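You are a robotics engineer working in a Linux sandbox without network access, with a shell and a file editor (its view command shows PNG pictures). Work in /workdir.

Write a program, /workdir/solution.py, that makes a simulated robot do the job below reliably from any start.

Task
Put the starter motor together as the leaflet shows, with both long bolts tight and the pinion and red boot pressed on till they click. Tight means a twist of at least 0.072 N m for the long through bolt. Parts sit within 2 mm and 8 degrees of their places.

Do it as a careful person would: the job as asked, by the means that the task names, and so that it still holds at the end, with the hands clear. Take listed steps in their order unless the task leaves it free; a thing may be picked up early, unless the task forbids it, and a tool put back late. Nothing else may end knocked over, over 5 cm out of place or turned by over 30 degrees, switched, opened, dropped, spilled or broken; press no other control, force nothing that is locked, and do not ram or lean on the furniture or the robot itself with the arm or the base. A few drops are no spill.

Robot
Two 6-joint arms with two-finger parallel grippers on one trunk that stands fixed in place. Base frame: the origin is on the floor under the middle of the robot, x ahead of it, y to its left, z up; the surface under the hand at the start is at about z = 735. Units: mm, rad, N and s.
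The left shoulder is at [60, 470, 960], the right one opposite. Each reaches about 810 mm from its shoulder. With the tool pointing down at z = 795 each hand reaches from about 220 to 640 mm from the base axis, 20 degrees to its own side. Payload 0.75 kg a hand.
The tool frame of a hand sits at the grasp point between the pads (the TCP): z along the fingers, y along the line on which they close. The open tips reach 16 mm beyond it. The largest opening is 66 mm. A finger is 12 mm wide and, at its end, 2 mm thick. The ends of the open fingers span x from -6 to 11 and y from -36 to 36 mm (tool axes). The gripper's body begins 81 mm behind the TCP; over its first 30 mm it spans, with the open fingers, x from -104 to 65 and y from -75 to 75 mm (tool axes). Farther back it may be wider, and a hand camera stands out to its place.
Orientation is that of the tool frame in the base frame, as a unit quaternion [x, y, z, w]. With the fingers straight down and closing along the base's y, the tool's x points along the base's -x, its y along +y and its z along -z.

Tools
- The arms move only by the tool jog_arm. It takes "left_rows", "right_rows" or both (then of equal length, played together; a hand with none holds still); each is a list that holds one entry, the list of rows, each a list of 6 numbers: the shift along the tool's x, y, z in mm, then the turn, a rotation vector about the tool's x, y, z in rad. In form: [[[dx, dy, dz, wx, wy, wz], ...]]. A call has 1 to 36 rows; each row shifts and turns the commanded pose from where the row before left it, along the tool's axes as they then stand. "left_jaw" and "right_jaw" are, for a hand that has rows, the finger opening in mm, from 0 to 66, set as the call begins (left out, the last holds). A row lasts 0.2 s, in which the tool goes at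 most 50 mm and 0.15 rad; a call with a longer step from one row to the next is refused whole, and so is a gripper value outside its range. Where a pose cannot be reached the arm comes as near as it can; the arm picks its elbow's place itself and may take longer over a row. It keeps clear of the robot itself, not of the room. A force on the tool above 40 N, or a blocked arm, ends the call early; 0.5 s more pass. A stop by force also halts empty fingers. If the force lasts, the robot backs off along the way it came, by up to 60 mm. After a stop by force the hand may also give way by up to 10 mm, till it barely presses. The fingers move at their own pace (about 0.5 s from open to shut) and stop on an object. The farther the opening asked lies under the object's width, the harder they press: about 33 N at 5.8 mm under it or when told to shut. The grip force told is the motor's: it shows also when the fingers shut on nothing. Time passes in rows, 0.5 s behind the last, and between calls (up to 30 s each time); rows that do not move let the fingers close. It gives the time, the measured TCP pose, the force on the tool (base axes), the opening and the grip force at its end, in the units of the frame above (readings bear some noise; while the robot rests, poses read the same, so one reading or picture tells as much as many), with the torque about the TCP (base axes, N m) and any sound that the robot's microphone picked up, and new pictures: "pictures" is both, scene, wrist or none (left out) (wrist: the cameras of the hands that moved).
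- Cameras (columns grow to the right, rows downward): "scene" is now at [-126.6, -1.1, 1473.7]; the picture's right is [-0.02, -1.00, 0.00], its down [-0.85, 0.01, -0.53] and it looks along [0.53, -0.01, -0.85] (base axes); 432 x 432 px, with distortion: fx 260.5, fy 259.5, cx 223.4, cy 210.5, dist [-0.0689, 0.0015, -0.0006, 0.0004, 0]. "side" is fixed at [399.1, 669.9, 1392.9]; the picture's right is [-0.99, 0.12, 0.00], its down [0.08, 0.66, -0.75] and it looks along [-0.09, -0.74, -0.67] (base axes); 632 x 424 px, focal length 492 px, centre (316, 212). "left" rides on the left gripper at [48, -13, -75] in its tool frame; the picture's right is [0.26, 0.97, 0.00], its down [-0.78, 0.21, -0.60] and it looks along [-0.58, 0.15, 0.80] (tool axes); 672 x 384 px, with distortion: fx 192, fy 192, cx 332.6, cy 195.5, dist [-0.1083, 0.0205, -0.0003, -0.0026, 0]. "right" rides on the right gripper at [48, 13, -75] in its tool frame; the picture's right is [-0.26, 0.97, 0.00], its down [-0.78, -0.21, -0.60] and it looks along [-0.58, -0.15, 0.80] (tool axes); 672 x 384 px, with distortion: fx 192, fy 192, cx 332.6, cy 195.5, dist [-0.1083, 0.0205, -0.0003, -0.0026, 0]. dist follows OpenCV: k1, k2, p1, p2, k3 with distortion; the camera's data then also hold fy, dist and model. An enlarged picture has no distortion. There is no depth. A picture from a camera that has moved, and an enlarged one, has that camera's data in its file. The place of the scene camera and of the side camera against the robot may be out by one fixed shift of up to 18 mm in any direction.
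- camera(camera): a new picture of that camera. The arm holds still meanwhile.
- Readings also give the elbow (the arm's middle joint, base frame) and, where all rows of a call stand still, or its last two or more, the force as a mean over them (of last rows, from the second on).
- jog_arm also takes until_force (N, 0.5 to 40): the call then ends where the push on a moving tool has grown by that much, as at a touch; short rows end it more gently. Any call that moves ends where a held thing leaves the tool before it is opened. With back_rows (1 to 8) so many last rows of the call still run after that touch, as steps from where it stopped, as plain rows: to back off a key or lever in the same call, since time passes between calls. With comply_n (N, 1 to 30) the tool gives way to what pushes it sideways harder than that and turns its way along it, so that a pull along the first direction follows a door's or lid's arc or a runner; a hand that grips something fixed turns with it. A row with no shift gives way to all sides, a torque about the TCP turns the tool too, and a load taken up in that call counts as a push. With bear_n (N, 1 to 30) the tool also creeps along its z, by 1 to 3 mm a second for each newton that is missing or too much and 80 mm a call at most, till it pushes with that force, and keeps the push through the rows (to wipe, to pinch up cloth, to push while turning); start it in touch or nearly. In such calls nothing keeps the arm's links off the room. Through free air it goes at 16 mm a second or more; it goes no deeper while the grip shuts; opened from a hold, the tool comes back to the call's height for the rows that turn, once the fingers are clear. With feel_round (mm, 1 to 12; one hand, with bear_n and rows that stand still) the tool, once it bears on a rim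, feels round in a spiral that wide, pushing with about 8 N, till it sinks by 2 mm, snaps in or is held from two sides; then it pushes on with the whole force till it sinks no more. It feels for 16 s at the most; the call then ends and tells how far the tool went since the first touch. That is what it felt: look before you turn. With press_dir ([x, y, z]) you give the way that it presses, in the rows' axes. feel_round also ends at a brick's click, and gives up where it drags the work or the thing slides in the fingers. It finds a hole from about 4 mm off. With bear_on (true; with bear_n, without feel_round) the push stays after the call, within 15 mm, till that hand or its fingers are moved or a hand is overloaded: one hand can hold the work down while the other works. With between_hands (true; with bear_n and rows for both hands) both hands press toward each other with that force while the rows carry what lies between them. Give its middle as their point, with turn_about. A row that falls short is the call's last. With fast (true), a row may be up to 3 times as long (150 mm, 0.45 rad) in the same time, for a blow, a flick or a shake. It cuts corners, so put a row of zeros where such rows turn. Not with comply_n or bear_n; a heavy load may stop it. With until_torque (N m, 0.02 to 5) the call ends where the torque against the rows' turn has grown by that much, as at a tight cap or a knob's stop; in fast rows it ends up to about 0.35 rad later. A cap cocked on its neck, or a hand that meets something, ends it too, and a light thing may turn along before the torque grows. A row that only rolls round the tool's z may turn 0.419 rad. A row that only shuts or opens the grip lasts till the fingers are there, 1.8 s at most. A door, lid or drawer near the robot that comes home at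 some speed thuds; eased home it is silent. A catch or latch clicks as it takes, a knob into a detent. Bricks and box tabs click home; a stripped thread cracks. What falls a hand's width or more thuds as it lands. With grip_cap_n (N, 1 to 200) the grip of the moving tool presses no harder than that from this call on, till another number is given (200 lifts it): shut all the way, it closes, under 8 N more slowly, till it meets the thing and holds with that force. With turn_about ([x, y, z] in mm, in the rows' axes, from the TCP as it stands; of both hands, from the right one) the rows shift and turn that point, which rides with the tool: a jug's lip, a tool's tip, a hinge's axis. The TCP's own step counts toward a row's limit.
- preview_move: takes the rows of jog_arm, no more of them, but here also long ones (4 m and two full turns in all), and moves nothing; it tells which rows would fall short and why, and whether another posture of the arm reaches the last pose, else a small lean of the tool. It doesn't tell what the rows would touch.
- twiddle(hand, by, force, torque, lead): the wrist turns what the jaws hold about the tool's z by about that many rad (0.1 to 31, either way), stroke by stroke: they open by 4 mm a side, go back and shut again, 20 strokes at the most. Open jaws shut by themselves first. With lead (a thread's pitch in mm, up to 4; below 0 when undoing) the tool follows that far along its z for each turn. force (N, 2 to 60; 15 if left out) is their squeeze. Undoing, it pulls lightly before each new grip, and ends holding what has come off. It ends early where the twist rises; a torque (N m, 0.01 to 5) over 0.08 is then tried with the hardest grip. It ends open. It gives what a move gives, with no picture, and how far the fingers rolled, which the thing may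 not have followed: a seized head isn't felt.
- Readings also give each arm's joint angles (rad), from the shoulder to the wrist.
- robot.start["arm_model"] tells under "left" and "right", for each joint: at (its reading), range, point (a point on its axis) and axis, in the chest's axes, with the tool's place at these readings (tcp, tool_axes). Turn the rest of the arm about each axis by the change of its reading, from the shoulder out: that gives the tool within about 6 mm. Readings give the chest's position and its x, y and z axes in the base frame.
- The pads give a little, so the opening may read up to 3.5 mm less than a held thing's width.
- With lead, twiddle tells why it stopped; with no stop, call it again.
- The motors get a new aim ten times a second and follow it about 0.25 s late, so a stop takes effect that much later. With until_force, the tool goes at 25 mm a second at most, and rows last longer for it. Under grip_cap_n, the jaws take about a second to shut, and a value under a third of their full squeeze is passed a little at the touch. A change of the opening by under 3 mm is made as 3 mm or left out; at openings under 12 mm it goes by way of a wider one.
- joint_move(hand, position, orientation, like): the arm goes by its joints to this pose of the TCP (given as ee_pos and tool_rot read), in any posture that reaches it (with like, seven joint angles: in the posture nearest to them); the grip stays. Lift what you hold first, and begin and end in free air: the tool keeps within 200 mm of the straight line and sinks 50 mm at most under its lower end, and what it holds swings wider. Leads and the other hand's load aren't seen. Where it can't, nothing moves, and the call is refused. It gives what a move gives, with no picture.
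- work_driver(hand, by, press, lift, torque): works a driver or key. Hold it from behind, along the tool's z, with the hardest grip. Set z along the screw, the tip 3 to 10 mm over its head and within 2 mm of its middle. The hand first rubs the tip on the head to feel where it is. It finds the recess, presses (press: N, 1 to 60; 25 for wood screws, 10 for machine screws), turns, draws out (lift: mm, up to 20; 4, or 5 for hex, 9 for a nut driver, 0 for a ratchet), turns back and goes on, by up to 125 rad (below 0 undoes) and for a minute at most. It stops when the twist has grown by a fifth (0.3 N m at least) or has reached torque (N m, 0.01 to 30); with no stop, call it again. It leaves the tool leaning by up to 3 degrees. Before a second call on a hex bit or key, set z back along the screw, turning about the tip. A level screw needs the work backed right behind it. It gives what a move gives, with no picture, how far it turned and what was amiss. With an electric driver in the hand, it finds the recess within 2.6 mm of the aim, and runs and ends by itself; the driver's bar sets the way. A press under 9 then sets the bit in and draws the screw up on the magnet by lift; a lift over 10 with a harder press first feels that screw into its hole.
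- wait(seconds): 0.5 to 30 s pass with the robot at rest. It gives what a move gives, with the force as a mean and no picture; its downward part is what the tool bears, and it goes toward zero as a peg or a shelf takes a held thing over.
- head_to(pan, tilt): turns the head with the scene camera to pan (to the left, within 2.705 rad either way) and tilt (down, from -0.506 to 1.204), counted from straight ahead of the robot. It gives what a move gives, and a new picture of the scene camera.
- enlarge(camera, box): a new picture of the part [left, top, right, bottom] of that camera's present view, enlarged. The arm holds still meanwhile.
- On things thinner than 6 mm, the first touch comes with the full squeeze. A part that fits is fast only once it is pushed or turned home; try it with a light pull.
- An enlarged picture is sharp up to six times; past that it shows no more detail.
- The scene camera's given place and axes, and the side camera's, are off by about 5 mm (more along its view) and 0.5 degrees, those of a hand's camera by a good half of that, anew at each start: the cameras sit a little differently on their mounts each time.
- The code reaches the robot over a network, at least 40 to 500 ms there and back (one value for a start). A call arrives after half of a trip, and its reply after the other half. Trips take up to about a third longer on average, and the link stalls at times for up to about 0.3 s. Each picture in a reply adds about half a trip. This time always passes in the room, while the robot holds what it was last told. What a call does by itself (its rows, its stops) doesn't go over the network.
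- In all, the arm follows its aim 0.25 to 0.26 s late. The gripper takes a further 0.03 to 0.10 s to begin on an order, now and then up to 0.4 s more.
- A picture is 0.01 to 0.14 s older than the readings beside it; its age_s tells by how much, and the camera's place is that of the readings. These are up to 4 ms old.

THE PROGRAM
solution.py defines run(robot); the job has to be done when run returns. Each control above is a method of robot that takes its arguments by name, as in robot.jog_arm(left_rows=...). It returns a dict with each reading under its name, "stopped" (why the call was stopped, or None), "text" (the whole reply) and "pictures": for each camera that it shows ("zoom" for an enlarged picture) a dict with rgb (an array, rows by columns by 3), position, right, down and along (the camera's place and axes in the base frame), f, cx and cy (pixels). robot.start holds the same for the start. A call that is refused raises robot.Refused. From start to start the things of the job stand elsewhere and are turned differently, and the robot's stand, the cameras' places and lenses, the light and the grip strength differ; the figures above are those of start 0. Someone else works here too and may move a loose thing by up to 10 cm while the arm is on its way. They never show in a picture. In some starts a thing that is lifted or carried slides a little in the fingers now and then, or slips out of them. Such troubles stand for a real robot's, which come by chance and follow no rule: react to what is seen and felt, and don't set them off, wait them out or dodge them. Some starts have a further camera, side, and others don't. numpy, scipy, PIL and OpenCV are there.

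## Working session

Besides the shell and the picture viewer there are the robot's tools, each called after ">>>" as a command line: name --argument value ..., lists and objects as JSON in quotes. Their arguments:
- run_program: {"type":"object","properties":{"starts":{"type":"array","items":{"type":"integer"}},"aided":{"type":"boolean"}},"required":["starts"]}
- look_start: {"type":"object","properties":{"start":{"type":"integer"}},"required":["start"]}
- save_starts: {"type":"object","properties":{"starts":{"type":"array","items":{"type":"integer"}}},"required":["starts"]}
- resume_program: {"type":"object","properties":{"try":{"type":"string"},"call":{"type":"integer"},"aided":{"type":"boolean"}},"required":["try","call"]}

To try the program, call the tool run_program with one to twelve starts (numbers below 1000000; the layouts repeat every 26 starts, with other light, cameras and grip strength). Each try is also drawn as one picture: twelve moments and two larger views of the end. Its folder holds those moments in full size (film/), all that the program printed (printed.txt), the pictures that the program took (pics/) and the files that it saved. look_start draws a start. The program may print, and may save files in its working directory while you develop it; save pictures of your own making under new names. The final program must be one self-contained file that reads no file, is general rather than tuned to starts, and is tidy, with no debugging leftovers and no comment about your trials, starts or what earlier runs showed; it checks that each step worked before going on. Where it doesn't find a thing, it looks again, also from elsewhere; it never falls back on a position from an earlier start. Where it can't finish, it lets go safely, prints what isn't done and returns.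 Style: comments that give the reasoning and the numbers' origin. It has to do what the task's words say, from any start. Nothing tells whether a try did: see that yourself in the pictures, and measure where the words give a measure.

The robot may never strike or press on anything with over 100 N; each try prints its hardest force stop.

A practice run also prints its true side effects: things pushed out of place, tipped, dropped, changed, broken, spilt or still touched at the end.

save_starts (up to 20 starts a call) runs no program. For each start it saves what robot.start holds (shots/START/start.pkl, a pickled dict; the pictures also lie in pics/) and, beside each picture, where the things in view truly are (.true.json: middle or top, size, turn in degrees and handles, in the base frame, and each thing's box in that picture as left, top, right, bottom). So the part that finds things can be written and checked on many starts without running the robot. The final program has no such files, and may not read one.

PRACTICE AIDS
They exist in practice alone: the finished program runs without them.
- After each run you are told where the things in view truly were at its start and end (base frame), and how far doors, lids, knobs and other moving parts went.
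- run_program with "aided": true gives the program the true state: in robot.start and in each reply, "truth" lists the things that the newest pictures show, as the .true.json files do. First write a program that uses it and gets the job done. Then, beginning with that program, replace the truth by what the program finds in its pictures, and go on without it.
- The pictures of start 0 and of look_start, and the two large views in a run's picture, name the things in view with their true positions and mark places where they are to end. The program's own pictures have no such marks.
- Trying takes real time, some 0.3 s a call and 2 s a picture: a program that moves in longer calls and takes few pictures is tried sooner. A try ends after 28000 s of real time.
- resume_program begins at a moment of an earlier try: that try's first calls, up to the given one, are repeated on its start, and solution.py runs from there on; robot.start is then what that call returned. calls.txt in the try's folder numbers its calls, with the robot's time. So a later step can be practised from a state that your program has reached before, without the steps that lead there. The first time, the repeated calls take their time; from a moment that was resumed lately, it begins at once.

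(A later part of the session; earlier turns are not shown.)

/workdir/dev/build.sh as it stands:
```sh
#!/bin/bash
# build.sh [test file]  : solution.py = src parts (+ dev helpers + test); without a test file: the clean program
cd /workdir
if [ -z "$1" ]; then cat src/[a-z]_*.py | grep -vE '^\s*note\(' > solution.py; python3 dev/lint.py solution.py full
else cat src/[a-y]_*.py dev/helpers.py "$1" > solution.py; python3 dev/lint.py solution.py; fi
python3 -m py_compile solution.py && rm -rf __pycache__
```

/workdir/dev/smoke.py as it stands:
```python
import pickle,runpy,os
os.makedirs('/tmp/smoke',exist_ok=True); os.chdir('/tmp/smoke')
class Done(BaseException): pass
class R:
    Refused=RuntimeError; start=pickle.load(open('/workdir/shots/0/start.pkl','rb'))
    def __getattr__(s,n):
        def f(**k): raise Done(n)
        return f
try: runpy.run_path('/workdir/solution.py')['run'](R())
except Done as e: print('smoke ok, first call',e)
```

>>> run_program --starts '[130,131,132,134,135,136,140,141,142,144,145,146]' --aided true

```text
start 130: the program ran to its end; ended at 2545 s after 1296 calls; force stops 0; side effects: none; picture: runs/063_start130/film.png
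truly, at the start (base frame, mm): starter end bracket middle [412.0, -30.0, 756.0], turned -90.0 degrees; ball bearing middle [355.0, 70.0, 756.0], turned -90.0 degrees; brown brush holder middle [355.0, 145.0, 758.0], turned -90.0 degrees; carbon brush middle [484.0, -100.0, 751.0], turned 160.0 degrees; carbon brush middle [507.0, 285.0, 741.0], turned 46.0 degrees; starter armature middle [515.0, 226.0, 795.0], turned 148.0 degrees; red seal ring middle [355.0, 225.0, 754.0], turned -90.0 degrees; black magnet housing middle [356.0, 310.0, 763.0], turned -54.0 degrees; brass shim middle [355.0, -125.0, 754.0], turned -90.0 degrees; starter nose cover middle [393.0, -205.0, 756.0], turned 12.0 degrees; long through bolt middle [485.0, -235.0, 782.0], turned -90.0 degrees; long through bolt middle [485.0, -285.0, 782.0], turned -90.0 degrees; steel pinion middle [557.0, 29.0, 741.0], turned 46.0 degrees; red terminal boot middle [323.0, 73.0, 752.0], turned -171.0 degrees; green cross screwdriver middle [280.0, -180.0, 760.0], turned -90.0 degrees; starter parts board middle [385.0, -30.0, 765.0], turned -90.0 degrees
truly, at the end (base frame, mm): starter end bracket middle [364.0, -21.0, 756.0], turned -85.0 degrees; ball bearing middle [362.0, -21.0, 756.0], turned -44.0 degrees; brown brush holder middle [362.0, -21.0, 763.0], turned -84.0 degrees; carbon brush middle [364.0, -36.0, 766.0], turned 96.0 degrees; carbon brush middle [360.0, -7.0, 766.0], turned 95.0 degrees; starter armature middle [362.0, -21.0, 798.0], turned 128.0 degrees; red seal ring middle [362.0, -21.0, 757.0], turned -112.0 degrees; black magnet housing middle [362.0, -21.0, 787.0], turned -20.0 degrees; brass shim middle [362.0, -21.0, 813.0], turned -105.0 degrees; starter nose cover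 middle [363.0, -21.0, 822.0], turned 95.0 degrees; long through bolt middle [359.0, 12.0, 788.0], turned -108.0 degrees; long through bolt middle [365.0, -55.0, 788.0], turned -171.0 degrees; steel pinion middle [362.0, -21.0, 842.0], turned 9.0 degrees; red terminal boot middle [322.0, -25.0, 765.0], turned -120.0 degrees; yellow patch lead middle [514.0, -515.0, 737.0]; orange work shirt middle [589.0, 495.0, 781.0], its own corners (two of the hem, then the upper outer ends) [[549.0, 535.0, 737.0], [483.0, 460.0, 737.0], [605.0, 435.0, 736.0], [513.0, 601.0, 736.0]], the middle of its top edge [590.0, 497.0, 737.0], 12% lying open
Setback: the boot sits badly in the fingers.
Setback: the boot sits badly in the fingers.
Setback: the left arm stopped: out of reach.
Setback: the boot sits badly in the fingers.
DONE
cpu 364

start 131: the program ran to its end; ended at 2291 s after 1191 calls; force stops 0; side effects: none; picture: runs/063_start131/film.png
truly, at the start (base frame, mm): starter end bracket middle [362.0, -130.0, 756.0], turned -90.0 degrees; ball bearing middle [305.0, -30.0, 756.0], turned -90.0 degrees; brown brush holder middle [305.0, 45.0, 758.0], turned -90.0 degrees; carbon brush middle [440.0, -104.0, 751.0], turned 103.0 degrees; carbon brush middle [348.0, 59.0, 751.0], turned -168.0 degrees; starter armature middle [453.0, 163.0, 795.0], turned 9.0 degrees; red seal ring middle [305.0, 125.0, 754.0], turned -90.0 degrees; black magnet housing middle [434.0, 62.0, 773.0], turned 50.0 degrees; brass shim middle [305.0, -225.0, 754.0], turned -90.0 degrees; starter nose cover middle [334.0, -319.0, 756.0], turned 142.0 degrees; long through bolt middle [435.0, -335.0, 782.0], turned -90.0 degrees; long through bolt middle [435.0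, -385.0, 782.0], turned -90.0 degrees; steel pinion middle [414.0, -205.0, 751.0], turned -99.0 degrees; red terminal boot middle [454.0, -285.0, 752.0], turned 146.0 degrees; starter parts board middle [335.0, -130.0, 765.0], turned -90.0 degrees; green cross screwdriver middle [230.0, -280.0, 760.0], turned -90.0 degrees
truly, at the end (base frame, mm): starter end bracket middle [348.0, -207.0, 756.0], turned -106.0 degrees; ball bearing middle [346.0, -207.0, 756.0], turned -128.0 degrees; brown brush holder middle [346.0, -207.0, 763.0], turned -105.0 degrees; carbon brush middle [342.0, -221.0, 766.0], turned 75.0 degrees; carbon brush middle [349.0, -193.0, 766.0], turned 75.0 degrees; starter armature middle [346.0, -206.0, 798.0], turned -86.0 degrees; red seal ring middle [346.0, -206.0, 757.0], turned 45.0 degrees; black magnet housing middle [346.0, -207.0, 787.0], turned -29.0 degrees; brass shim middle [347.0, -206.0, 813.0], turned -110.0 degrees; starter nose cover middle [346.0, -207.0, 822.0], turned 74.0 degrees; long through bolt middle [355.0, -174.0, 788.0], turned -120.0 degrees; long through bolt middle [337.0, -239.0, 788.0], turned 169.0 degrees; steel pinion middle [346.0, -206.0, 842.0], turned -48.0 degrees; red terminal boot middle [307.0, -196.0, 765.0], turned -139.0 degrees; yellow patch lead middle [464.0, -615.0, 737.0]; orange work shirt middle [539.0, 395.0, 781.0], its own corners (two of the hem, then the upper outer ends) [[499.0, 435.0, 737.0], [433.0, 360.0, 737.0], [555.0, 335.0, 736.0], [463.0, 501.0, 736.0]], the middle of its top edge [540.0, 397.0, 737.0], 12% lying open
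Setback: the armature has left the fingers.
DONE
cpu 363

start 132: the program ran to its end; ended at 2277 s after 1187 calls; force stops 0; side effects: none; picture: runs/063_start132/film.png
truly, at the start (base frame, mm): starter end bracket middle [412.0, 20.0, 756.0], turned -90.0 degrees; ball bearing middle [355.0, 120.0, 756.0], turned -90.0 degrees; brown brush holder middle [355.0, 195.0, 758.0], turned -90.0 degrees; carbon brush middle [554.0, -65.0, 741.0], turned 45.0 degrees; carbon brush middle [314.0, 347.0, 741.0], turned -153.0 degrees; starter armature middle [477.0, 304.0, 795.0], turned 65.0 degrees; red seal ring middle [355.0, 275.0, 754.0], turned -90.0 degrees; black magnet housing middle [437.0, 206.0, 773.0], turned 78.0 degrees; brass shim middle [355.0, -75.0, 754.0], turned -90.0 degrees; starter nose cover middle [365.0, -150.0, 756.0], turned -90.0 degrees; long through bolt middle [485.0, -185.0, 782.0], turned -90.0 degrees; long through bolt middle [485.0, -235.0, 782.0], turned -90.0 degrees; steel pinion middle [458.0, -67.0, 751.0], turned -17.0 degrees; red terminal boot middle [442.0, -120.0, 752.0], turned -167.0 degrees; green cross screwdriver middle [280.0, -130.0, 760.0], turned -90.0 degrees; starter parts board middle [385.0, 20.0, 765.0], turned -90.0 degrees
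truly, at the end (base frame, mm): starter end bracket middle [359.0, -5.0, 756.0], turned -99.0 degrees; ball bearing middle [357.0, -5.0, 756.0], turned -110.0 degrees; brown brush holder middle [357.0, -5.0, 763.0], turned -99.0 degrees; carbon brush middle [355.0, -20.0, 766.0], turned 81.0 degrees; carbon brush middle [359.0, 9.0, 766.0], turned 81.0 degrees; starter armature middle [357.0, -5.0, 798.0], turned 6.0 degrees; red seal ring middle [357.0, -5.0, 757.0], turned -133.0 degrees; black magnet housing middle [357.0, -5.0, 787.0], turned 37.0 degrees; brass shim middle [357.0, -6.0, 813.0], turned -115.0 degrees; starter nose cover middle [357.0, -5.0, 822.0], turned -99.0 degrees; long through bolt middle [363.0, 29.0, 788.0], turned -120.0 degrees; long through bolt middle [352.0, -39.0, 788.0], turned -160.0 degrees; steel pinion middle [357.0, -5.0, 842.0], turned 7.0 degrees; red terminal boot middle [318.0, 1.0, 765.0], turned 14.0 degrees; yellow patch lead middle [514.0, -465.0, 737.0]; red patch lead middle [514.0, -595.0, 737.0]
Setback: the boot does not click.
Setback: the boot does not click.
DONE
cpu 331

start 134: the program ran to its end; ended at 2677 s after 1288 calls; force stops 0; side effects: none; picture: runs/063_start134/film.png
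truly, at the start (base frame, mm): starter end bracket middle [406.0, -43.0, 756.0], turned -91.0 degrees; ball bearing middle [351.0, 58.0, 756.0], turned -91.0 degrees; brown brush holder middle [353.0, 133.0, 758.0], turned -91.0 degrees; carbon brush middle [448.0, -167.0, 751.0], turned 155.0 degrees; carbon brush middle [468.0, 117.0, 751.0], turned -44.0 degrees; starter armature middle [538.0, 180.0, 785.0], turned 175.0 degrees; red seal ring middle [354.0, 213.0, 754.0], turned -91.0 degrees; black magnet housing middle [434.0, 218.0, 773.0], turned 35.0 degrees; brass shim middle [347.0, -137.0, 754.0], turned -91.0 degrees; starter nose cover middle [356.0, -212.0, 756.0], turned -91.0 degrees; long through bolt middle [475.0, -249.0, 782.0], turned -91.0 degrees; long through bolt middle [474.0, -299.0, 782.0], turned -91.0 degrees; steel pinion middle [548.0, -15.0, 741.0], turned -95.0 degrees; red terminal boot middle [487.0, -50.0, 752.0], turned -61.0 degrees; green cross screwdriver middle [271.0, -190.0, 760.0], turned -91.0 degrees; starter parts board middle [379.0, -43.0, 765.0], turned -91.0 degrees
truly, at the end (base frame, mm): starter end bracket middle [347.0, -79.0, 756.0], turned 173.0 degrees; ball bearing middle [347.0, -77.0, 756.0], turned 164.0 degrees; brown brush holder middle [347.0, -77.0, 763.0], turned 174.0 degrees; carbon brush middle [332.0, -75.0, 766.0], turned -6.0 degrees; carbon brush middle [362.0, -79.0, 766.0], turned 174.0 degrees; starter armature middle [347.0, -78.0, 798.0], turned 41.0 degrees; red seal ring middle [348.0, -77.0, 757.0], turned 170.0 degrees; black magnet housing middle [348.0, -77.0, 787.0], turned -126.0 degrees; brass shim middle [348.0, -78.0, 813.0], turned -168.0 degrees; starter nose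 cover middle [348.0, -78.0, 822.0], turned 173.0 degrees; long through bolt middle [381.0, -81.0, 788.0], turned 113.0 degrees; long through bolt middle [314.0, -73.0, 788.0], turned 117.0 degrees; steel pinion middle [347.0, -78.0, 842.0], turned -26.0 degrees; red terminal boot middle [352.0, -37.0, 765.0], turned -143.0 degrees; yellow patch lead middle [514.0, -515.0, 737.0]; orange work shirt middle [589.0, 495.0, 781.0], its own corners (two of the hem, then the upper outer ends) [[549.0, 535.0, 737.0], [483.0, 460.0, 737.0], [605.0, 435.0, 736.0], [513.0, 601.0, 736.0]], the middle of its top edge [590.0, 497.0, 737.0], 12% lying open
DONE
cpu 335

start 135: the program ran to its end; ended at 2584 s after 1500 calls; force stops 18, the hardest at 56 N; side effects: none; picture: runs/063_start135/film.png
truly, at the start (base frame, mm): starter end bracket middle [412.0, -130.0, 756.0], turned -90.0 degrees; ball bearing middle [355.0, -30.0, 756.0], turned -90.0 degrees; brown brush holder middle [355.0, 45.0, 758.0], turned -90.0 degrees; carbon brush middle [427.0, -208.0, 751.0], turned 75.0 degrees; carbon brush middle [449.0, 87.0, 751.0], turned 150.0 degrees; starter armature middle [425.0, 19.0, 795.0], turned 61.0 degrees; red seal ring middle [355.0, 125.0, 754.0], turned -90.0 degrees; black magnet housing middle [334.0, 203.0, 763.0], turned 122.0 degrees; brass shim middle [355.0, -225.0, 754.0], turned -90.0 degrees; starter nose cover middle [382.0, -318.0, 756.0], turned 88.0 degrees; long through bolt middle [485.0, -335.0, 782.0], turned -90.0 degrees; long through bolt middle [485.0, -385.0, 782.0], turned -90.0 degrees; steel pinion middle [505.0, -175.0, 751.0], turned -45.0 degrees; red terminal boot middle [441.0, -300.0, 753.0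], turned 158.0 degrees; starter parts board middle [385.0, -130.0, 765.0], turned -90.0 degrees; green cross screwdriver middle [280.0, -280.0, 760.0], turned -90.0 degrees
truly, at the end (base frame, mm): starter end bracket middle [398.0, -126.0, 756.0], turned -56.0 degrees; ball bearing middle [396.0, -127.0, 756.0], turned -71.0 degrees; brown brush holder middle [396.0, -127.0, 763.0], turned -56.0 degrees; carbon brush middle [403.0, -140.0, 766.0], turned 124.0 degrees; carbon brush middle [387.0, -115.0, 766.0], turned 124.0 degrees; starter armature middle [396.0, -128.0, 798.0], turned 118.0 degrees; red seal ring middle [396.0, -128.0, 757.0], turned 8.0 degrees; black magnet housing middle [396.0, -128.0, 787.0], turned 5.0 degrees; brass shim middle [395.0, -127.0, 813.0], turned -56.0 degrees; starter nose cover middle [395.0, -128.0, 822.0], turned 124.0 degrees; long through bolt middle [377.0, -99.0, 788.0], turned 172.0 degrees; long through bolt middle [415.0, -156.0, 788.0], turned -94.0 degrees; steel pinion middle [395.0, -128.0, 842.0], turned 57.0 degrees; red terminal boot middle [376.0, -38.0, 753.0], turned 22.0 degrees; yellow patch lead middle [514.0, -615.0, 737.0]; green cross screwdriver middle [278.0, -282.0, 760.0], turned -90.0 degrees
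Setback: there is no way to take hold of the housing.
Setback: the boot does not click.
Setback: the boot does not click.
Setback: the boot does not click.
Setback: the boot does not click.
Setback: the boot does not click.
Setback: the boot does not click.
Setback: the boot does not click.
GAVE UP fitting the boot the boot does not click
cpu 427

start 136: the program ran to its end; ended at 2524 s after 1384 calls; force stops 5, the hardest at 46 N; side effects: none; picture: runs/063_start136/film.png
truly, at the start (base frame, mm): starter end bracket middle [446.0, 15.0, 756.0], turned -88.0 degrees; ball bearing middle [387.0, 114.0, 756.0], turned -88.0 degrees; brown brush holder middle [384.0, 188.0, 758.0], turned -88.0 degrees; carbon brush middle [550.0, -57.0, 751.0], turned -139.0 degrees; carbon brush middle [432.0, 351.0, 741.0], turned 48.0 degrees; starter armature middle [462.0, 160.0, 795.0], turned 20.0 degrees; red seal ring middle [382.0, 268.0, 754.0], turned -88.0 degrees; black magnet housing middle [543.0, 272.0, 773.0], turned 84.0 degrees; brass shim middle [392.0, -81.0, 754.0], turned -88.0 degrees; starter nose cover middle [429.0, -164.0, 756.0], turned 167.0 degrees; long through bolt middle [525.0, -188.0, 782.0], turned -88.0 degrees; long through bolt middle [527.0, -238.0, 782.0], turned -88.0 degrees; steel pinion middle [610.0, -164.0, 741.0], turned 78.0 degrees; red terminal boot middle [373.0, -8.0, 752.0], turned -106.0 degrees; green cross screwdriver middle [319.0, -138.0, 760.0], turned -88.0 degrees; starter parts board middle [419.0, 14.0, 765.0], turned -88.0 degrees
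truly, at the end (base frame, mm): starter end bracket middle [411.0, 58.0, 756.0], turned -109.0 degrees; ball bearing middle [409.0, 58.0, 756.0], turned -115.0 degrees; brown brush holder middle [409.0, 58.0, 763.0], turned -108.0 degrees; carbon brush middle [404.0, 44.0, 766.0], turned -108.0 degrees; carbon brush middle [414.0, 72.0, 766.0], turned 72.0 degrees; starter armature middle [408.0, 58.0, 798.0], turned -3.0 degrees; red seal ring middle [409.0, 58.0, 757.0], turned -139.0 degrees; black magnet housing middle [408.0, 58.0, 787.0], turned 44.0 degrees; brass shim middle [409.0, 58.0, 813.0], turned -102.0 degrees; starter nose cover middle [408.0, 58.0, 822.0], turned 71.0 degrees; long through bolt middle [420.0, 90.0, 788.0], turned 44.0 degrees; long through bolt middle [398.0, 26.0, 788.0], turned -162.0 degrees; steel pinion middle [408.0, 58.0, 842.0], turned 62.0 degrees; red terminal boot middle [371.0, 71.0, 765.0], turned 170.0 degrees; yellow patch lead middle [564.0, -465.0, 737.0]; red patch lead middle [564.0, -595.0, 737.0]
Setback: the boot does not click.
DONE
cpu 335

start 140: the program ran to its end; ended at 963 s after 418 calls; force stops 0; side effects: none; picture: runs/063_start140/film.png
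truly, at the start (base frame, mm): starter end bracket middle [347.0, -68.0, 756.0], turned -89.0 degrees; ball bearing middle [288.0, 31.0, 756.0], turned -89.0 degrees; brown brush holder middle [287.0, 106.0, 758.0], turned -89.0 degrees; carbon brush middle [416.0, -149.0, 751.0], turned -143.0 degrees; carbon brush middle [408.0, 201.0, 751.0], turned 95.0 degrees; starter armature middle [481.0, 150.0, 785.0], turned -89.0 degrees; red seal ring middle [285.0, 186.0, 754.0], turned -89.0 degrees; black magnet housing middle [357.0, 183.0, 773.0], turned 8.0 degrees; brass shim middle [292.0, -164.0, 754.0], turned -89.0 degrees; starter nose cover middle [367.0, -213.0, 756.0], turned 89.0 degrees; long through bolt middle [424.0, -271.0, 782.0], turned -89.0 degrees; long through bolt middle [425.0, -321.0, 782.0], turned -89.0 degrees; steel pinion middle [473.0, -45.0, 747.0], turned -71.0 degrees; red terminal boot middle [464.0, -97.0, 752.0], turned -96.0 degrees; green cross screwdriver middle [218.0, -220.0, 760.0], turned -89.0 degrees; starter parts board middle [320.0, -68.0, 765.0], turned -89.0 degrees
truly, at the end (base frame, mm): starter end bracket middle [351.0, -65.0, 756.0], turned -89.0 degrees; ball bearing middle [349.0, -65.0, 756.0], turned -122.0 degrees; brown brush holder middle [350.0, -65.0, 763.0], turned -89.0 degrees; carbon brush middle [350.0, -51.0, 766.0], turned -89.0 degrees; carbon brush middle [408.0, 201.0, 751.0], turned 95.0 degrees; starter armature middle [481.0, 150.0, 785.0], turned -89.0 degrees; red seal ring middle [285.0, 186.0, 754.0], turned -89.0 degrees; black magnet housing middle [357.0, 183.0, 773.0], turned 8.0 degrees; brass shim middle [292.0, -164.0, 754.0], turned -89.0 degrees; starter nose cover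 middle [367.0, -213.0, 756.0], turned 89.0 degrees; long through bolt middle [424.0, -271.0, 782.0], turned -89.0 degrees; long through bolt middle [425.0, -321.0, 782.0], turned -89.0 degrees; steel pinion middle [474.0, -45.0, 747.0], turned -71.0 degrees; red terminal boot middle [463.0, -98.0, 752.0], turned -100.0 degrees; yellow patch lead middle [464.0, -515.0, 737.0]; orange work shirt middle [539.0, 495.0, 781.0], its own corners (two of the hem, then the upper outer ends) [[499.0, 535.0, 737.0], [433.0, 460.0, 737.0], [555.0, 435.0, 736.0], [463.0, 601.0, 736.0]], the middle of its top edge [540.0, 497.0, 737.0], 12% lying open
Setback: the right arm stopped: stopped in row 5 (right hand): the held thing left the tool; the commanded pose is now the measured one.
Setback: there is no way to take hold of the brush.
Setback: there is no way to take hold of the brush.
Setback: there is no way to take hold of the brush.
Setback: there is no way to take hold of the brush.
Setback: there is no way to take hold of the brush.
Setback: there is no way to take hold of the brush.
Setback: there is no way to take hold of the brush.
GAVE UP fitting the brush there is no way to take hold of the brush
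cpu 373

start 141: the program ran to its end; ended at 2100 s after 1059 calls; force stops 0; side effects: none; picture: runs/063_start141/film.png
truly, at the start (base frame, mm): starter end bracket middle [362.0, 70.0, 756.0], turned -90.0 degrees; ball bearing middle [305.0, 170.0, 756.0], turned -90.0 degrees; brown brush holder middle [305.0, 245.0, 758.0], turned -90.0 degrees; carbon brush middle [336.0, -52.0, 751.0], turned 51.0 degrees; carbon brush middle [495.0, 262.0, 741.0], turned -175.0 degrees; starter armature middle [502.0, 192.0, 785.0], turned -164.0 degrees; red seal ring middle [305.0, 325.0, 754.0], turned -90.0 degrees; black magnet housing middle [434.0, 343.0, 773.0], turned 103.0 degrees; brass shim middle [305.0, -25.0, 754.0], turned -90.0 degrees; starter nose cover middle [341.0, -110.0, 756.0], turned 10.0 degrees; long through bolt middle [435.0, -135.0, 782.0], turned -90.0 degrees; long through bolt middle [435.0, -185.0, 782.0], turned -90.0 degrees; steel pinion middle [500.0, 132.0, 741.0], turned -86.0 degrees; red terminal boot middle [495.0, 40.0, 742.0], turned 5.0 degrees; green cross screwdriver middle [230.0, -80.0, 760.0], turned -90.0 degrees; starter parts board middle [335.0, 70.0, 765.0], turned -90.0 degrees
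truly, at the end (base frame, mm): starter end bracket middle [363.0, 90.0, 756.0], turned -107.0 degrees; ball bearing middle [361.0, 90.0, 756.0], turned -100.0 degrees; brown brush holder middle [361.0, 90.0, 763.0], turned -108.0 degrees; carbon brush middle [356.0, 76.0, 766.0], turned 72.0 degrees; carbon brush middle [365.0, 104.0, 766.0], turned -108.0 degrees; starter armature middle [361.0, 90.0, 798.0], turned 150.0 degrees; red seal ring middle [361.0, 90.0, 757.0], turned -62.0 degrees; black magnet housing middle [361.0, 90.0, 787.0], turned 36.0 degrees; brass shim middle [361.0, 90.0, 813.0], turned -112.0 degrees; starter nose cover middle [362.0, 90.0, 822.0], turned 73.0 degrees; long through bolt middle [371.0, 123.0, 788.0], turned -135.0 degrees; long through bolt middle [351.0, 58.0, 788.0], turned 156.0 degrees; steel pinion middle [361.0, 90.0, 842.0], turned -49.0 degrees; red terminal boot middle [323.0, 102.0, 765.0], turned -31.0 degrees; red patch lead middle [464.0, -545.0, 737.0]; yellow patch lead middle [464.0, -415.0, 737.0]
DONE
cpu 324

start 142: the program ran to its end; ended at 2241 s after 1246 calls; force stops 0; side effects: none; picture: runs/063_start142/film.png
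truly, at the start (base frame, mm): starter end bracket middle [412.0, 20.0, 756.0], turned -90.0 degrees; ball bearing middle [355.0, 120.0, 756.0], turned -90.0 degrees; brown brush holder middle [355.0, 195.0, 758.0], turned -90.0 degrees; carbon brush middle [495.0, 17.0, 751.0], turned 27.0 degrees; carbon brush middle [545.0, 283.0, 741.0], turned 29.0 degrees; starter armature middle [494.0, 198.0, 795.0], turned -127.0 degrees; red seal ring middle [355.0, 275.0, 754.0], turned -90.0 degrees; black magnet housing middle [457.0, 293.0, 773.0], turned 104.0 degrees; brass shim middle [355.0, -75.0, 754.0], turned -90.0 degrees; starter nose cover middle [365.0, -150.0, 756.0], turned -90.0 degrees; long through bolt middle [485.0, -185.0, 782.0], turned -90.0 degrees; long through bolt middle [485.0, -235.0, 782.0], turned -90.0 degrees; steel pinion middle [425.0, -155.0, 751.0], turned -118.0 degrees; red terminal boot middle [564.0, -117.0, 742.0], turned 29.0 degrees; starter parts board middle [385.0, 20.0, 765.0], turned -90.0 degrees; green cross screwdriver middle [280.0, -130.0, 760.0], turned -90.0 degrees
truly, at the end (base frame, mm): starter end bracket middle [384.0, 4.0, 756.0], turned -129.0 degrees; ball bearing middle [382.0, 5.0, 756.0], turned -118.0 degrees; brown brush holder middle [382.0, 6.0, 763.0], turned -129.0 degrees; carbon brush middle [373.0, -5.0, 766.0], turned 51.0 degrees; carbon brush middle [392.0, 17.0, 766.0], turned -129.0 degrees; starter armature middle [383.0, 5.0, 798.0], turned 161.0 degrees; red seal ring middle [382.0, 5.0, 757.0], turned -171.0 degrees; black magnet housing middle [383.0, 5.0, 787.0], turned -8.0 degrees; brass shim middle [383.0, 5.0, 813.0], turned -116.0 degrees; starter nose cover middle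 [383.0, 5.0, 822.0], turned -129.0 degrees; long through bolt middle [404.0, 32.0, 788.0], turned 167.0 degrees; long through bolt middle [361.0, -21.0, 788.0], turned -177.0 degrees; steel pinion middle [383.0, 5.0, 842.0], turned -73.0 degrees; red terminal boot middle [351.0, 30.0, 765.0], turned 96.0 degrees; yellow patch lead middle [514.0, -465.0, 737.0]; red patch lead middle [514.0, -595.0, 737.0]
DONE
cpu 369

start 144: the program ran to its end; ended at 2434 s after 1355 calls; force stops 1, the hardest at 40 N; side effects: none; picture: runs/063_start144/film.png
truly, at the start (base frame, mm): starter end bracket middle [417.0, -40.0, 756.0], turned -89.0 degrees; ball bearing middle [357.0, 59.0, 756.0], turned -89.0 degrees; brown brush holder middle [356.0, 134.0, 758.0], turned -89.0 degrees; carbon brush middle [454.0, -102.0, 751.0], turned -176.0 degrees; carbon brush middle [418.0, 293.0, 741.0], turned 131.0 degrees; starter armature middle [534.0, 221.0, 785.0], turned -29.0 degrees; red seal ring middle [354.0, 214.0, 754.0], turned -89.0 degrees; black magnet housing middle [437.0, 130.0, 773.0], turned 83.0 degrees; brass shim middle [362.0, -136.0, 754.0], turned -89.0 degrees; starter nose cover middle [374.0, -211.0, 756.0], turned -89.0 degrees; long through bolt middle [495.0, -243.0, 782.0], turned -89.0 degrees; long through bolt middle [496.0, -293.0, 782.0], turned -89.0 degrees; steel pinion middle [418.0, 50.0, 751.0], turned -65.0 degrees; red terminal boot middle [510.0, -38.0, 752.0], turned -76.0 degrees; green cross screwdriver middle [288.0, -193.0, 760.0], turned -89.0 degrees; starter parts board middle [390.0, -41.0, 765.0], turned -89.0 degrees
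truly, at the end (base frame, mm): starter end bracket middle [395.0, -48.0, 756.0], turned -109.0 degrees; ball bearing middle [393.0, -47.0, 756.0], turned -159.0 degrees; brown brush holder middle [393.0, -46.0, 763.0], turned -109.0 degrees; carbon brush middle [387.0, -60.0, 766.0], turned -109.0 degrees; carbon brush middle [397.0, -32.0, 766.0], turned -109.0 degrees; starter armature middle [393.0, -47.0, 798.0], turned -111.0 degrees; red seal ring middle [393.0, -47.0, 757.0], turned -144.0 degrees; black magnet housing middle [393.0, -47.0, 787.0], turned 80.0 degrees; brass shim middle [393.0, -47.0, 813.0], turned -114.0 degrees; starter nose cover middle [393.0, -47.0, 822.0], turned -110.0 degrees; long through bolt middle [404.0, -15.0, 788.0], turned -123.0 degrees; long through bolt middle [382.0, -79.0, 788.0], turned -174.0 degrees; steel pinion middle [393.0, -47.0, 842.0], turned -100.0 degrees; red terminal boot middle [355.0, -34.0, 765.0], turned 128.0 degrees; yellow patch lead middle [514.0, -515.0, 737.0]; orange work shirt middle [589.0, 495.0, 781.0], its own corners (two of the hem, then the upper outer ends) [[549.0, 535.0, 737.0], [483.0, 460.0, 737.0], [605.0, 435.0, 736.0], [513.0, 601.0, 736.0]], the middle of its top edge [590.0, 497.0, 737.0], 12% lying open
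Setback: the boot is not where it was.
Setback: the right arm stopped: stopped in row 9 (right hand): the force on the tool passed its limit at 40 N (the readings are from after the stop); the commanded pose is now the measured one.
DONE
cpu 378

start 145: the program ran to its end; ended at 1086 s after 569 calls; force stops 0; side effects: none; picture: runs/063_start145/film.png
truly, at the start (base frame, mm): starter end bracket middle [362.0, 70.0, 756.0], turned -90.0 degrees; ball bearing middle [305.0, 170.0, 756.0], turned -90.0 degrees; brown brush holder middle [305.0, 245.0, 758.0], turned -90.0 degrees; carbon brush middle [398.0, 135.0, 751.0], turned 144.0 degrees; carbon brush middle [401.0, 217.0, 751.0], turned -34.0 degrees; starter armature middle [466.0, 237.0, 795.0], turned 84.0 degrees; red seal ring middle [305.0, 325.0, 754.0], turned -90.0 degrees; black magnet housing middle [439.0, 331.0, 773.0], turned -105.0 degrees; brass shim middle [305.0, -25.0, 754.0], turned -90.0 degrees; starter nose cover middle [351.0, -119.0, 756.0], turned -24.0 degrees; long through bolt middle [435.0, -135.0, 782.0], turned -90.0 degrees; long through bolt middle [435.0, -185.0, 782.0], turned -90.0 degrees; steel pinion middle [497.0, -105.0, 741.0], turned 110.0 degrees; red terminal boot middle [475.0, 56.0, 752.0], turned -168.0 degrees; green cross screwdriver middle [230.0, -80.0, 760.0], turned -90.0 degrees; starter parts board middle [335.0, 70.0, 765.0], turned -90.0 degrees
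truly, at the end (base frame, mm): starter end bracket middle [363.0, 68.0, 756.0], turned -91.0 degrees; ball bearing middle [361.0, 68.0, 756.0], turned -87.0 degrees; brown brush holder middle [361.0, 68.0, 763.0], turned -90.0 degrees; carbon brush middle [361.0, 54.0, 766.0], turned 91.0 degrees; carbon brush middle [360.0, 83.0, 766.0], turned -90.0 degrees; starter armature middle [361.0, 68.0, 798.0], turned 66.0 degrees; red seal ring middle [361.0, 68.0, 757.0], turned -47.0 degrees; black magnet housing middle [361.0, 68.0, 787.0], turned -145.0 degrees; brass shim middle [361.0, 69.0, 813.0], turned -94.0 degrees; starter nose cover middle [361.0, 69.0, 822.0], turned -50.0 degrees; long through bolt middle [338.0, 72.0, 823.0], turned 2.0 degrees; long through bolt middle [362.0, 102.0, 792.0], turned -26.0 degrees; steel pinion middle [497.0, -105.0, 741.0], turned 110.0 degrees; red terminal boot middle [474.0, 55.0, 753.0], turned -162.0 degrees; red patch lead middle [464.0, -545.0, 737.0]; yellow patch lead middle [464.0, -415.0, 737.0]
Setback: the motor is not where it was.
Setback: the through bolt has left the fingers.
Setback: the fingers shut to 0.0 mm on the through bolt.
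Setback: the fingers shut to 0.0 mm on the through bolt.
Setback: the through bolt is not where it was.
Setback: the through bolt is not where it was.
Setback: there is no way to take hold of the through bolt.
Setback: there is no way to take hold of the through bolt.
Setback: the through bolt is not where it was.
GAVE UP fitting the through bolt the through bolt is not where it was
cpu 194

start 146: the program ran to its end; ended at 2119 s after 1147 calls; force stops 0; side effects: none; picture: runs/063_start146/film.png
truly, at the start (base frame, mm): starter end bracket middle [345.0, 33.0, 756.0], turned -89.0 degrees; ball bearing middle [286.0, 131.0, 756.0], turned -89.0 degrees; brown brush holder middle [284.0, 206.0, 758.0], turned -89.0 degrees; carbon brush middle [516.0, 66.0, 741.0], turned 115.0 degrees; carbon brush middle [440.0, 315.0, 751.0], turned 21.0 degrees; starter armature middle [506.0, 157.0, 785.0], turned -170.0 degrees; red seal ring middle [282.0, 286.0, 754.0], turned -89.0 degrees; black magnet housing middle [426.0, 247.0, 773.0], turned 145.0 degrees; brass shim middle [290.0, -64.0, 754.0], turned -89.0 degrees; starter nose cover middle [302.0, -138.0, 756.0], turned -89.0 degrees; long through bolt middle [423.0, -171.0, 782.0], turned -89.0 degrees; long through bolt middle [424.0, -221.0, 782.0], turned -89.0 degrees; steel pinion middle [444.0, -92.0, 751.0], turned -87.0 degrees; red terminal boot middle [505.0, -100.0, 742.0], turned 102.0 degrees; starter parts board middle [318.0, 32.0, 765.0], turned -89.0 degrees; green cross screwdriver middle [217.0, -120.0, 760.0], turned -89.0 degrees
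truly, at the end (base frame, mm): starter end bracket middle [327.0, 70.0, 756.0], turned -101.0 degrees; ball bearing middle [325.0, 71.0, 756.0], turned -92.0 degrees; brown brush holder middle [325.0, 71.0, 763.0], turned -101.0 degrees; carbon brush middle [322.0, 57.0, 766.0], turned 79.0 degrees; carbon brush middle [328.0, 85.0, 766.0], turned -101.0 degrees; starter armature middle [325.0, 71.0, 798.0], turned 148.0 degrees; red seal ring middle [325.0, 71.0, 757.0], turned -55.0 degrees; black magnet housing middle [325.0, 70.0, 787.0], turned 95.0 degrees; brass shim middle [325.0, 71.0, 813.0], turned -91.0 degrees; starter nose cover middle [324.0, 70.0, 822.0], turned -101.0 degrees; long through bolt middle [332.0, 104.0, 788.0], turned 116.0 degrees; long through bolt middle [319.0, 37.0, 788.0], turned -162.0 degrees; steel pinion middle [325.0, 71.0, 842.0], turned -37.0 degrees; red terminal boot middle [286.0, 78.0, 765.0], turned 42.0 degrees; yellow patch lead middle [464.0, -465.0, 737.0]; red patch lead middle [464.0, -595.0, 737.0]
DONE
cpu 320
```

```bash
cd /workdir; awk 'NR%8==1' /tmp/mon.txt | tail -25; for s in 130 131 132 134 135 136 140 141 142 144 145 146; do stat -c "$s %y" runs/063_start$s/log.pkl; done
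```

```text
16:44:59 347 3636 n=1 0.62
16:53:00 1604 2380 n=49 6.98
17:01:00 1906 2078 n=49 4.96
17:09:01 1951 2032 n=49 4.01
17:17:01 1655 2328 n=41 0.88
17:25:02 1629 2355 n=41 0.49
17:33:02 1661 2323 n=41 0.43
17:41:02 1718 2266 n=41 0.46
17:49:03 1760 2224 n=41 0.64
17:57:03 1776 2207 n=41 0.87
18:05:03 1255 2728 n=25 0.62
18:13:03 1103 2881 n=21 0.63
18:21:04 680 3304 n=9 0.31
18:29:04 384 3599 n=1 0.13
18:37:04 311 3672 n=1 0.00
18:45:04 312 3672 n=1 0.03
130 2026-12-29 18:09:21.967806417 +0000
131 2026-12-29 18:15:48.583820547 +0000
132 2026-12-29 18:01:00.719788097 +0000
134 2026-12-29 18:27:10.691845478 +0000
135 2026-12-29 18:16:48.971822755 +0000
136 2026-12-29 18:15:20.835819533 +0000
140 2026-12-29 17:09:23.855674909 +0000
141 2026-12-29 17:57:07.259779564 +0000
142 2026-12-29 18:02:16.267790858 +0000
144 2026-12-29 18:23:44.767837952 +0000
145 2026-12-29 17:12:20.571681368 +0000
146 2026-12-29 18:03:06.243792684 +0000
```

```bash
cd /workdir; ls; wc -l src/*; ls tries 2>/dev/null | tail -5
```

```text
bak
dev
pics
runs
shots
solution.py
src
start0
    84 src/a_geom.py
   187 src/b_shapes.py
   211 src/c_view.py
    39 src/d_hand.py
   323 src/e_arm.py
   149 src/f_parts.py
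   149 src/g_room.py
    77 src/h_calibrate.py
   211 src/i_find.py
   204 src/j_plan.py
   260 src/k_steps.py
   134 src/l_hands.py
   300 src/m_fit.py
   311 src/n_job.py
    14 src/z_run.py
  2653 total
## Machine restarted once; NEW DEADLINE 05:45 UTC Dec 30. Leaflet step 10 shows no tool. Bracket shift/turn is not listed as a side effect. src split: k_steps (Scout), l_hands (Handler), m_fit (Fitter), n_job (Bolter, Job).
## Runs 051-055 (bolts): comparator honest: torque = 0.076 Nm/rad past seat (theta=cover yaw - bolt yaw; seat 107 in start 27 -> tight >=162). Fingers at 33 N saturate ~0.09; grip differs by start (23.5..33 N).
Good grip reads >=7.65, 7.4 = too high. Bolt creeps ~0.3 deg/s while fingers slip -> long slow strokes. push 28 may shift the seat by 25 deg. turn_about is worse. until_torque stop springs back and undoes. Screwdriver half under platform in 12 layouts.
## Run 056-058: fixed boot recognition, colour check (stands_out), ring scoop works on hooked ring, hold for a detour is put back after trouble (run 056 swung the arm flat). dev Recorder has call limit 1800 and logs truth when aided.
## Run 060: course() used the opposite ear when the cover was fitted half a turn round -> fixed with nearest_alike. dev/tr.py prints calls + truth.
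## 17:00 Dec 29: applied aim reset in follow, edge cross_angle, lift before roll-back, >=4 slips, draw_nearer/nip. dev/t8.py = full job + undo experiment (aided). dev/st.py RUN START = per-stroke truth. Batch 062 = starts 104.. (layouts 0,1,2,4,5,6,10,11,12,14,15,16)
## Run 063 (aided, 12 starts 130..146): 9 done; failed 135 (boot no click x7, 18 force stops), 140 (brush: no way to take hold), 145 (2nd bolt). Boot setbacks in 130,132,136,144. dev/smoke.py + lint in build.sh.
```

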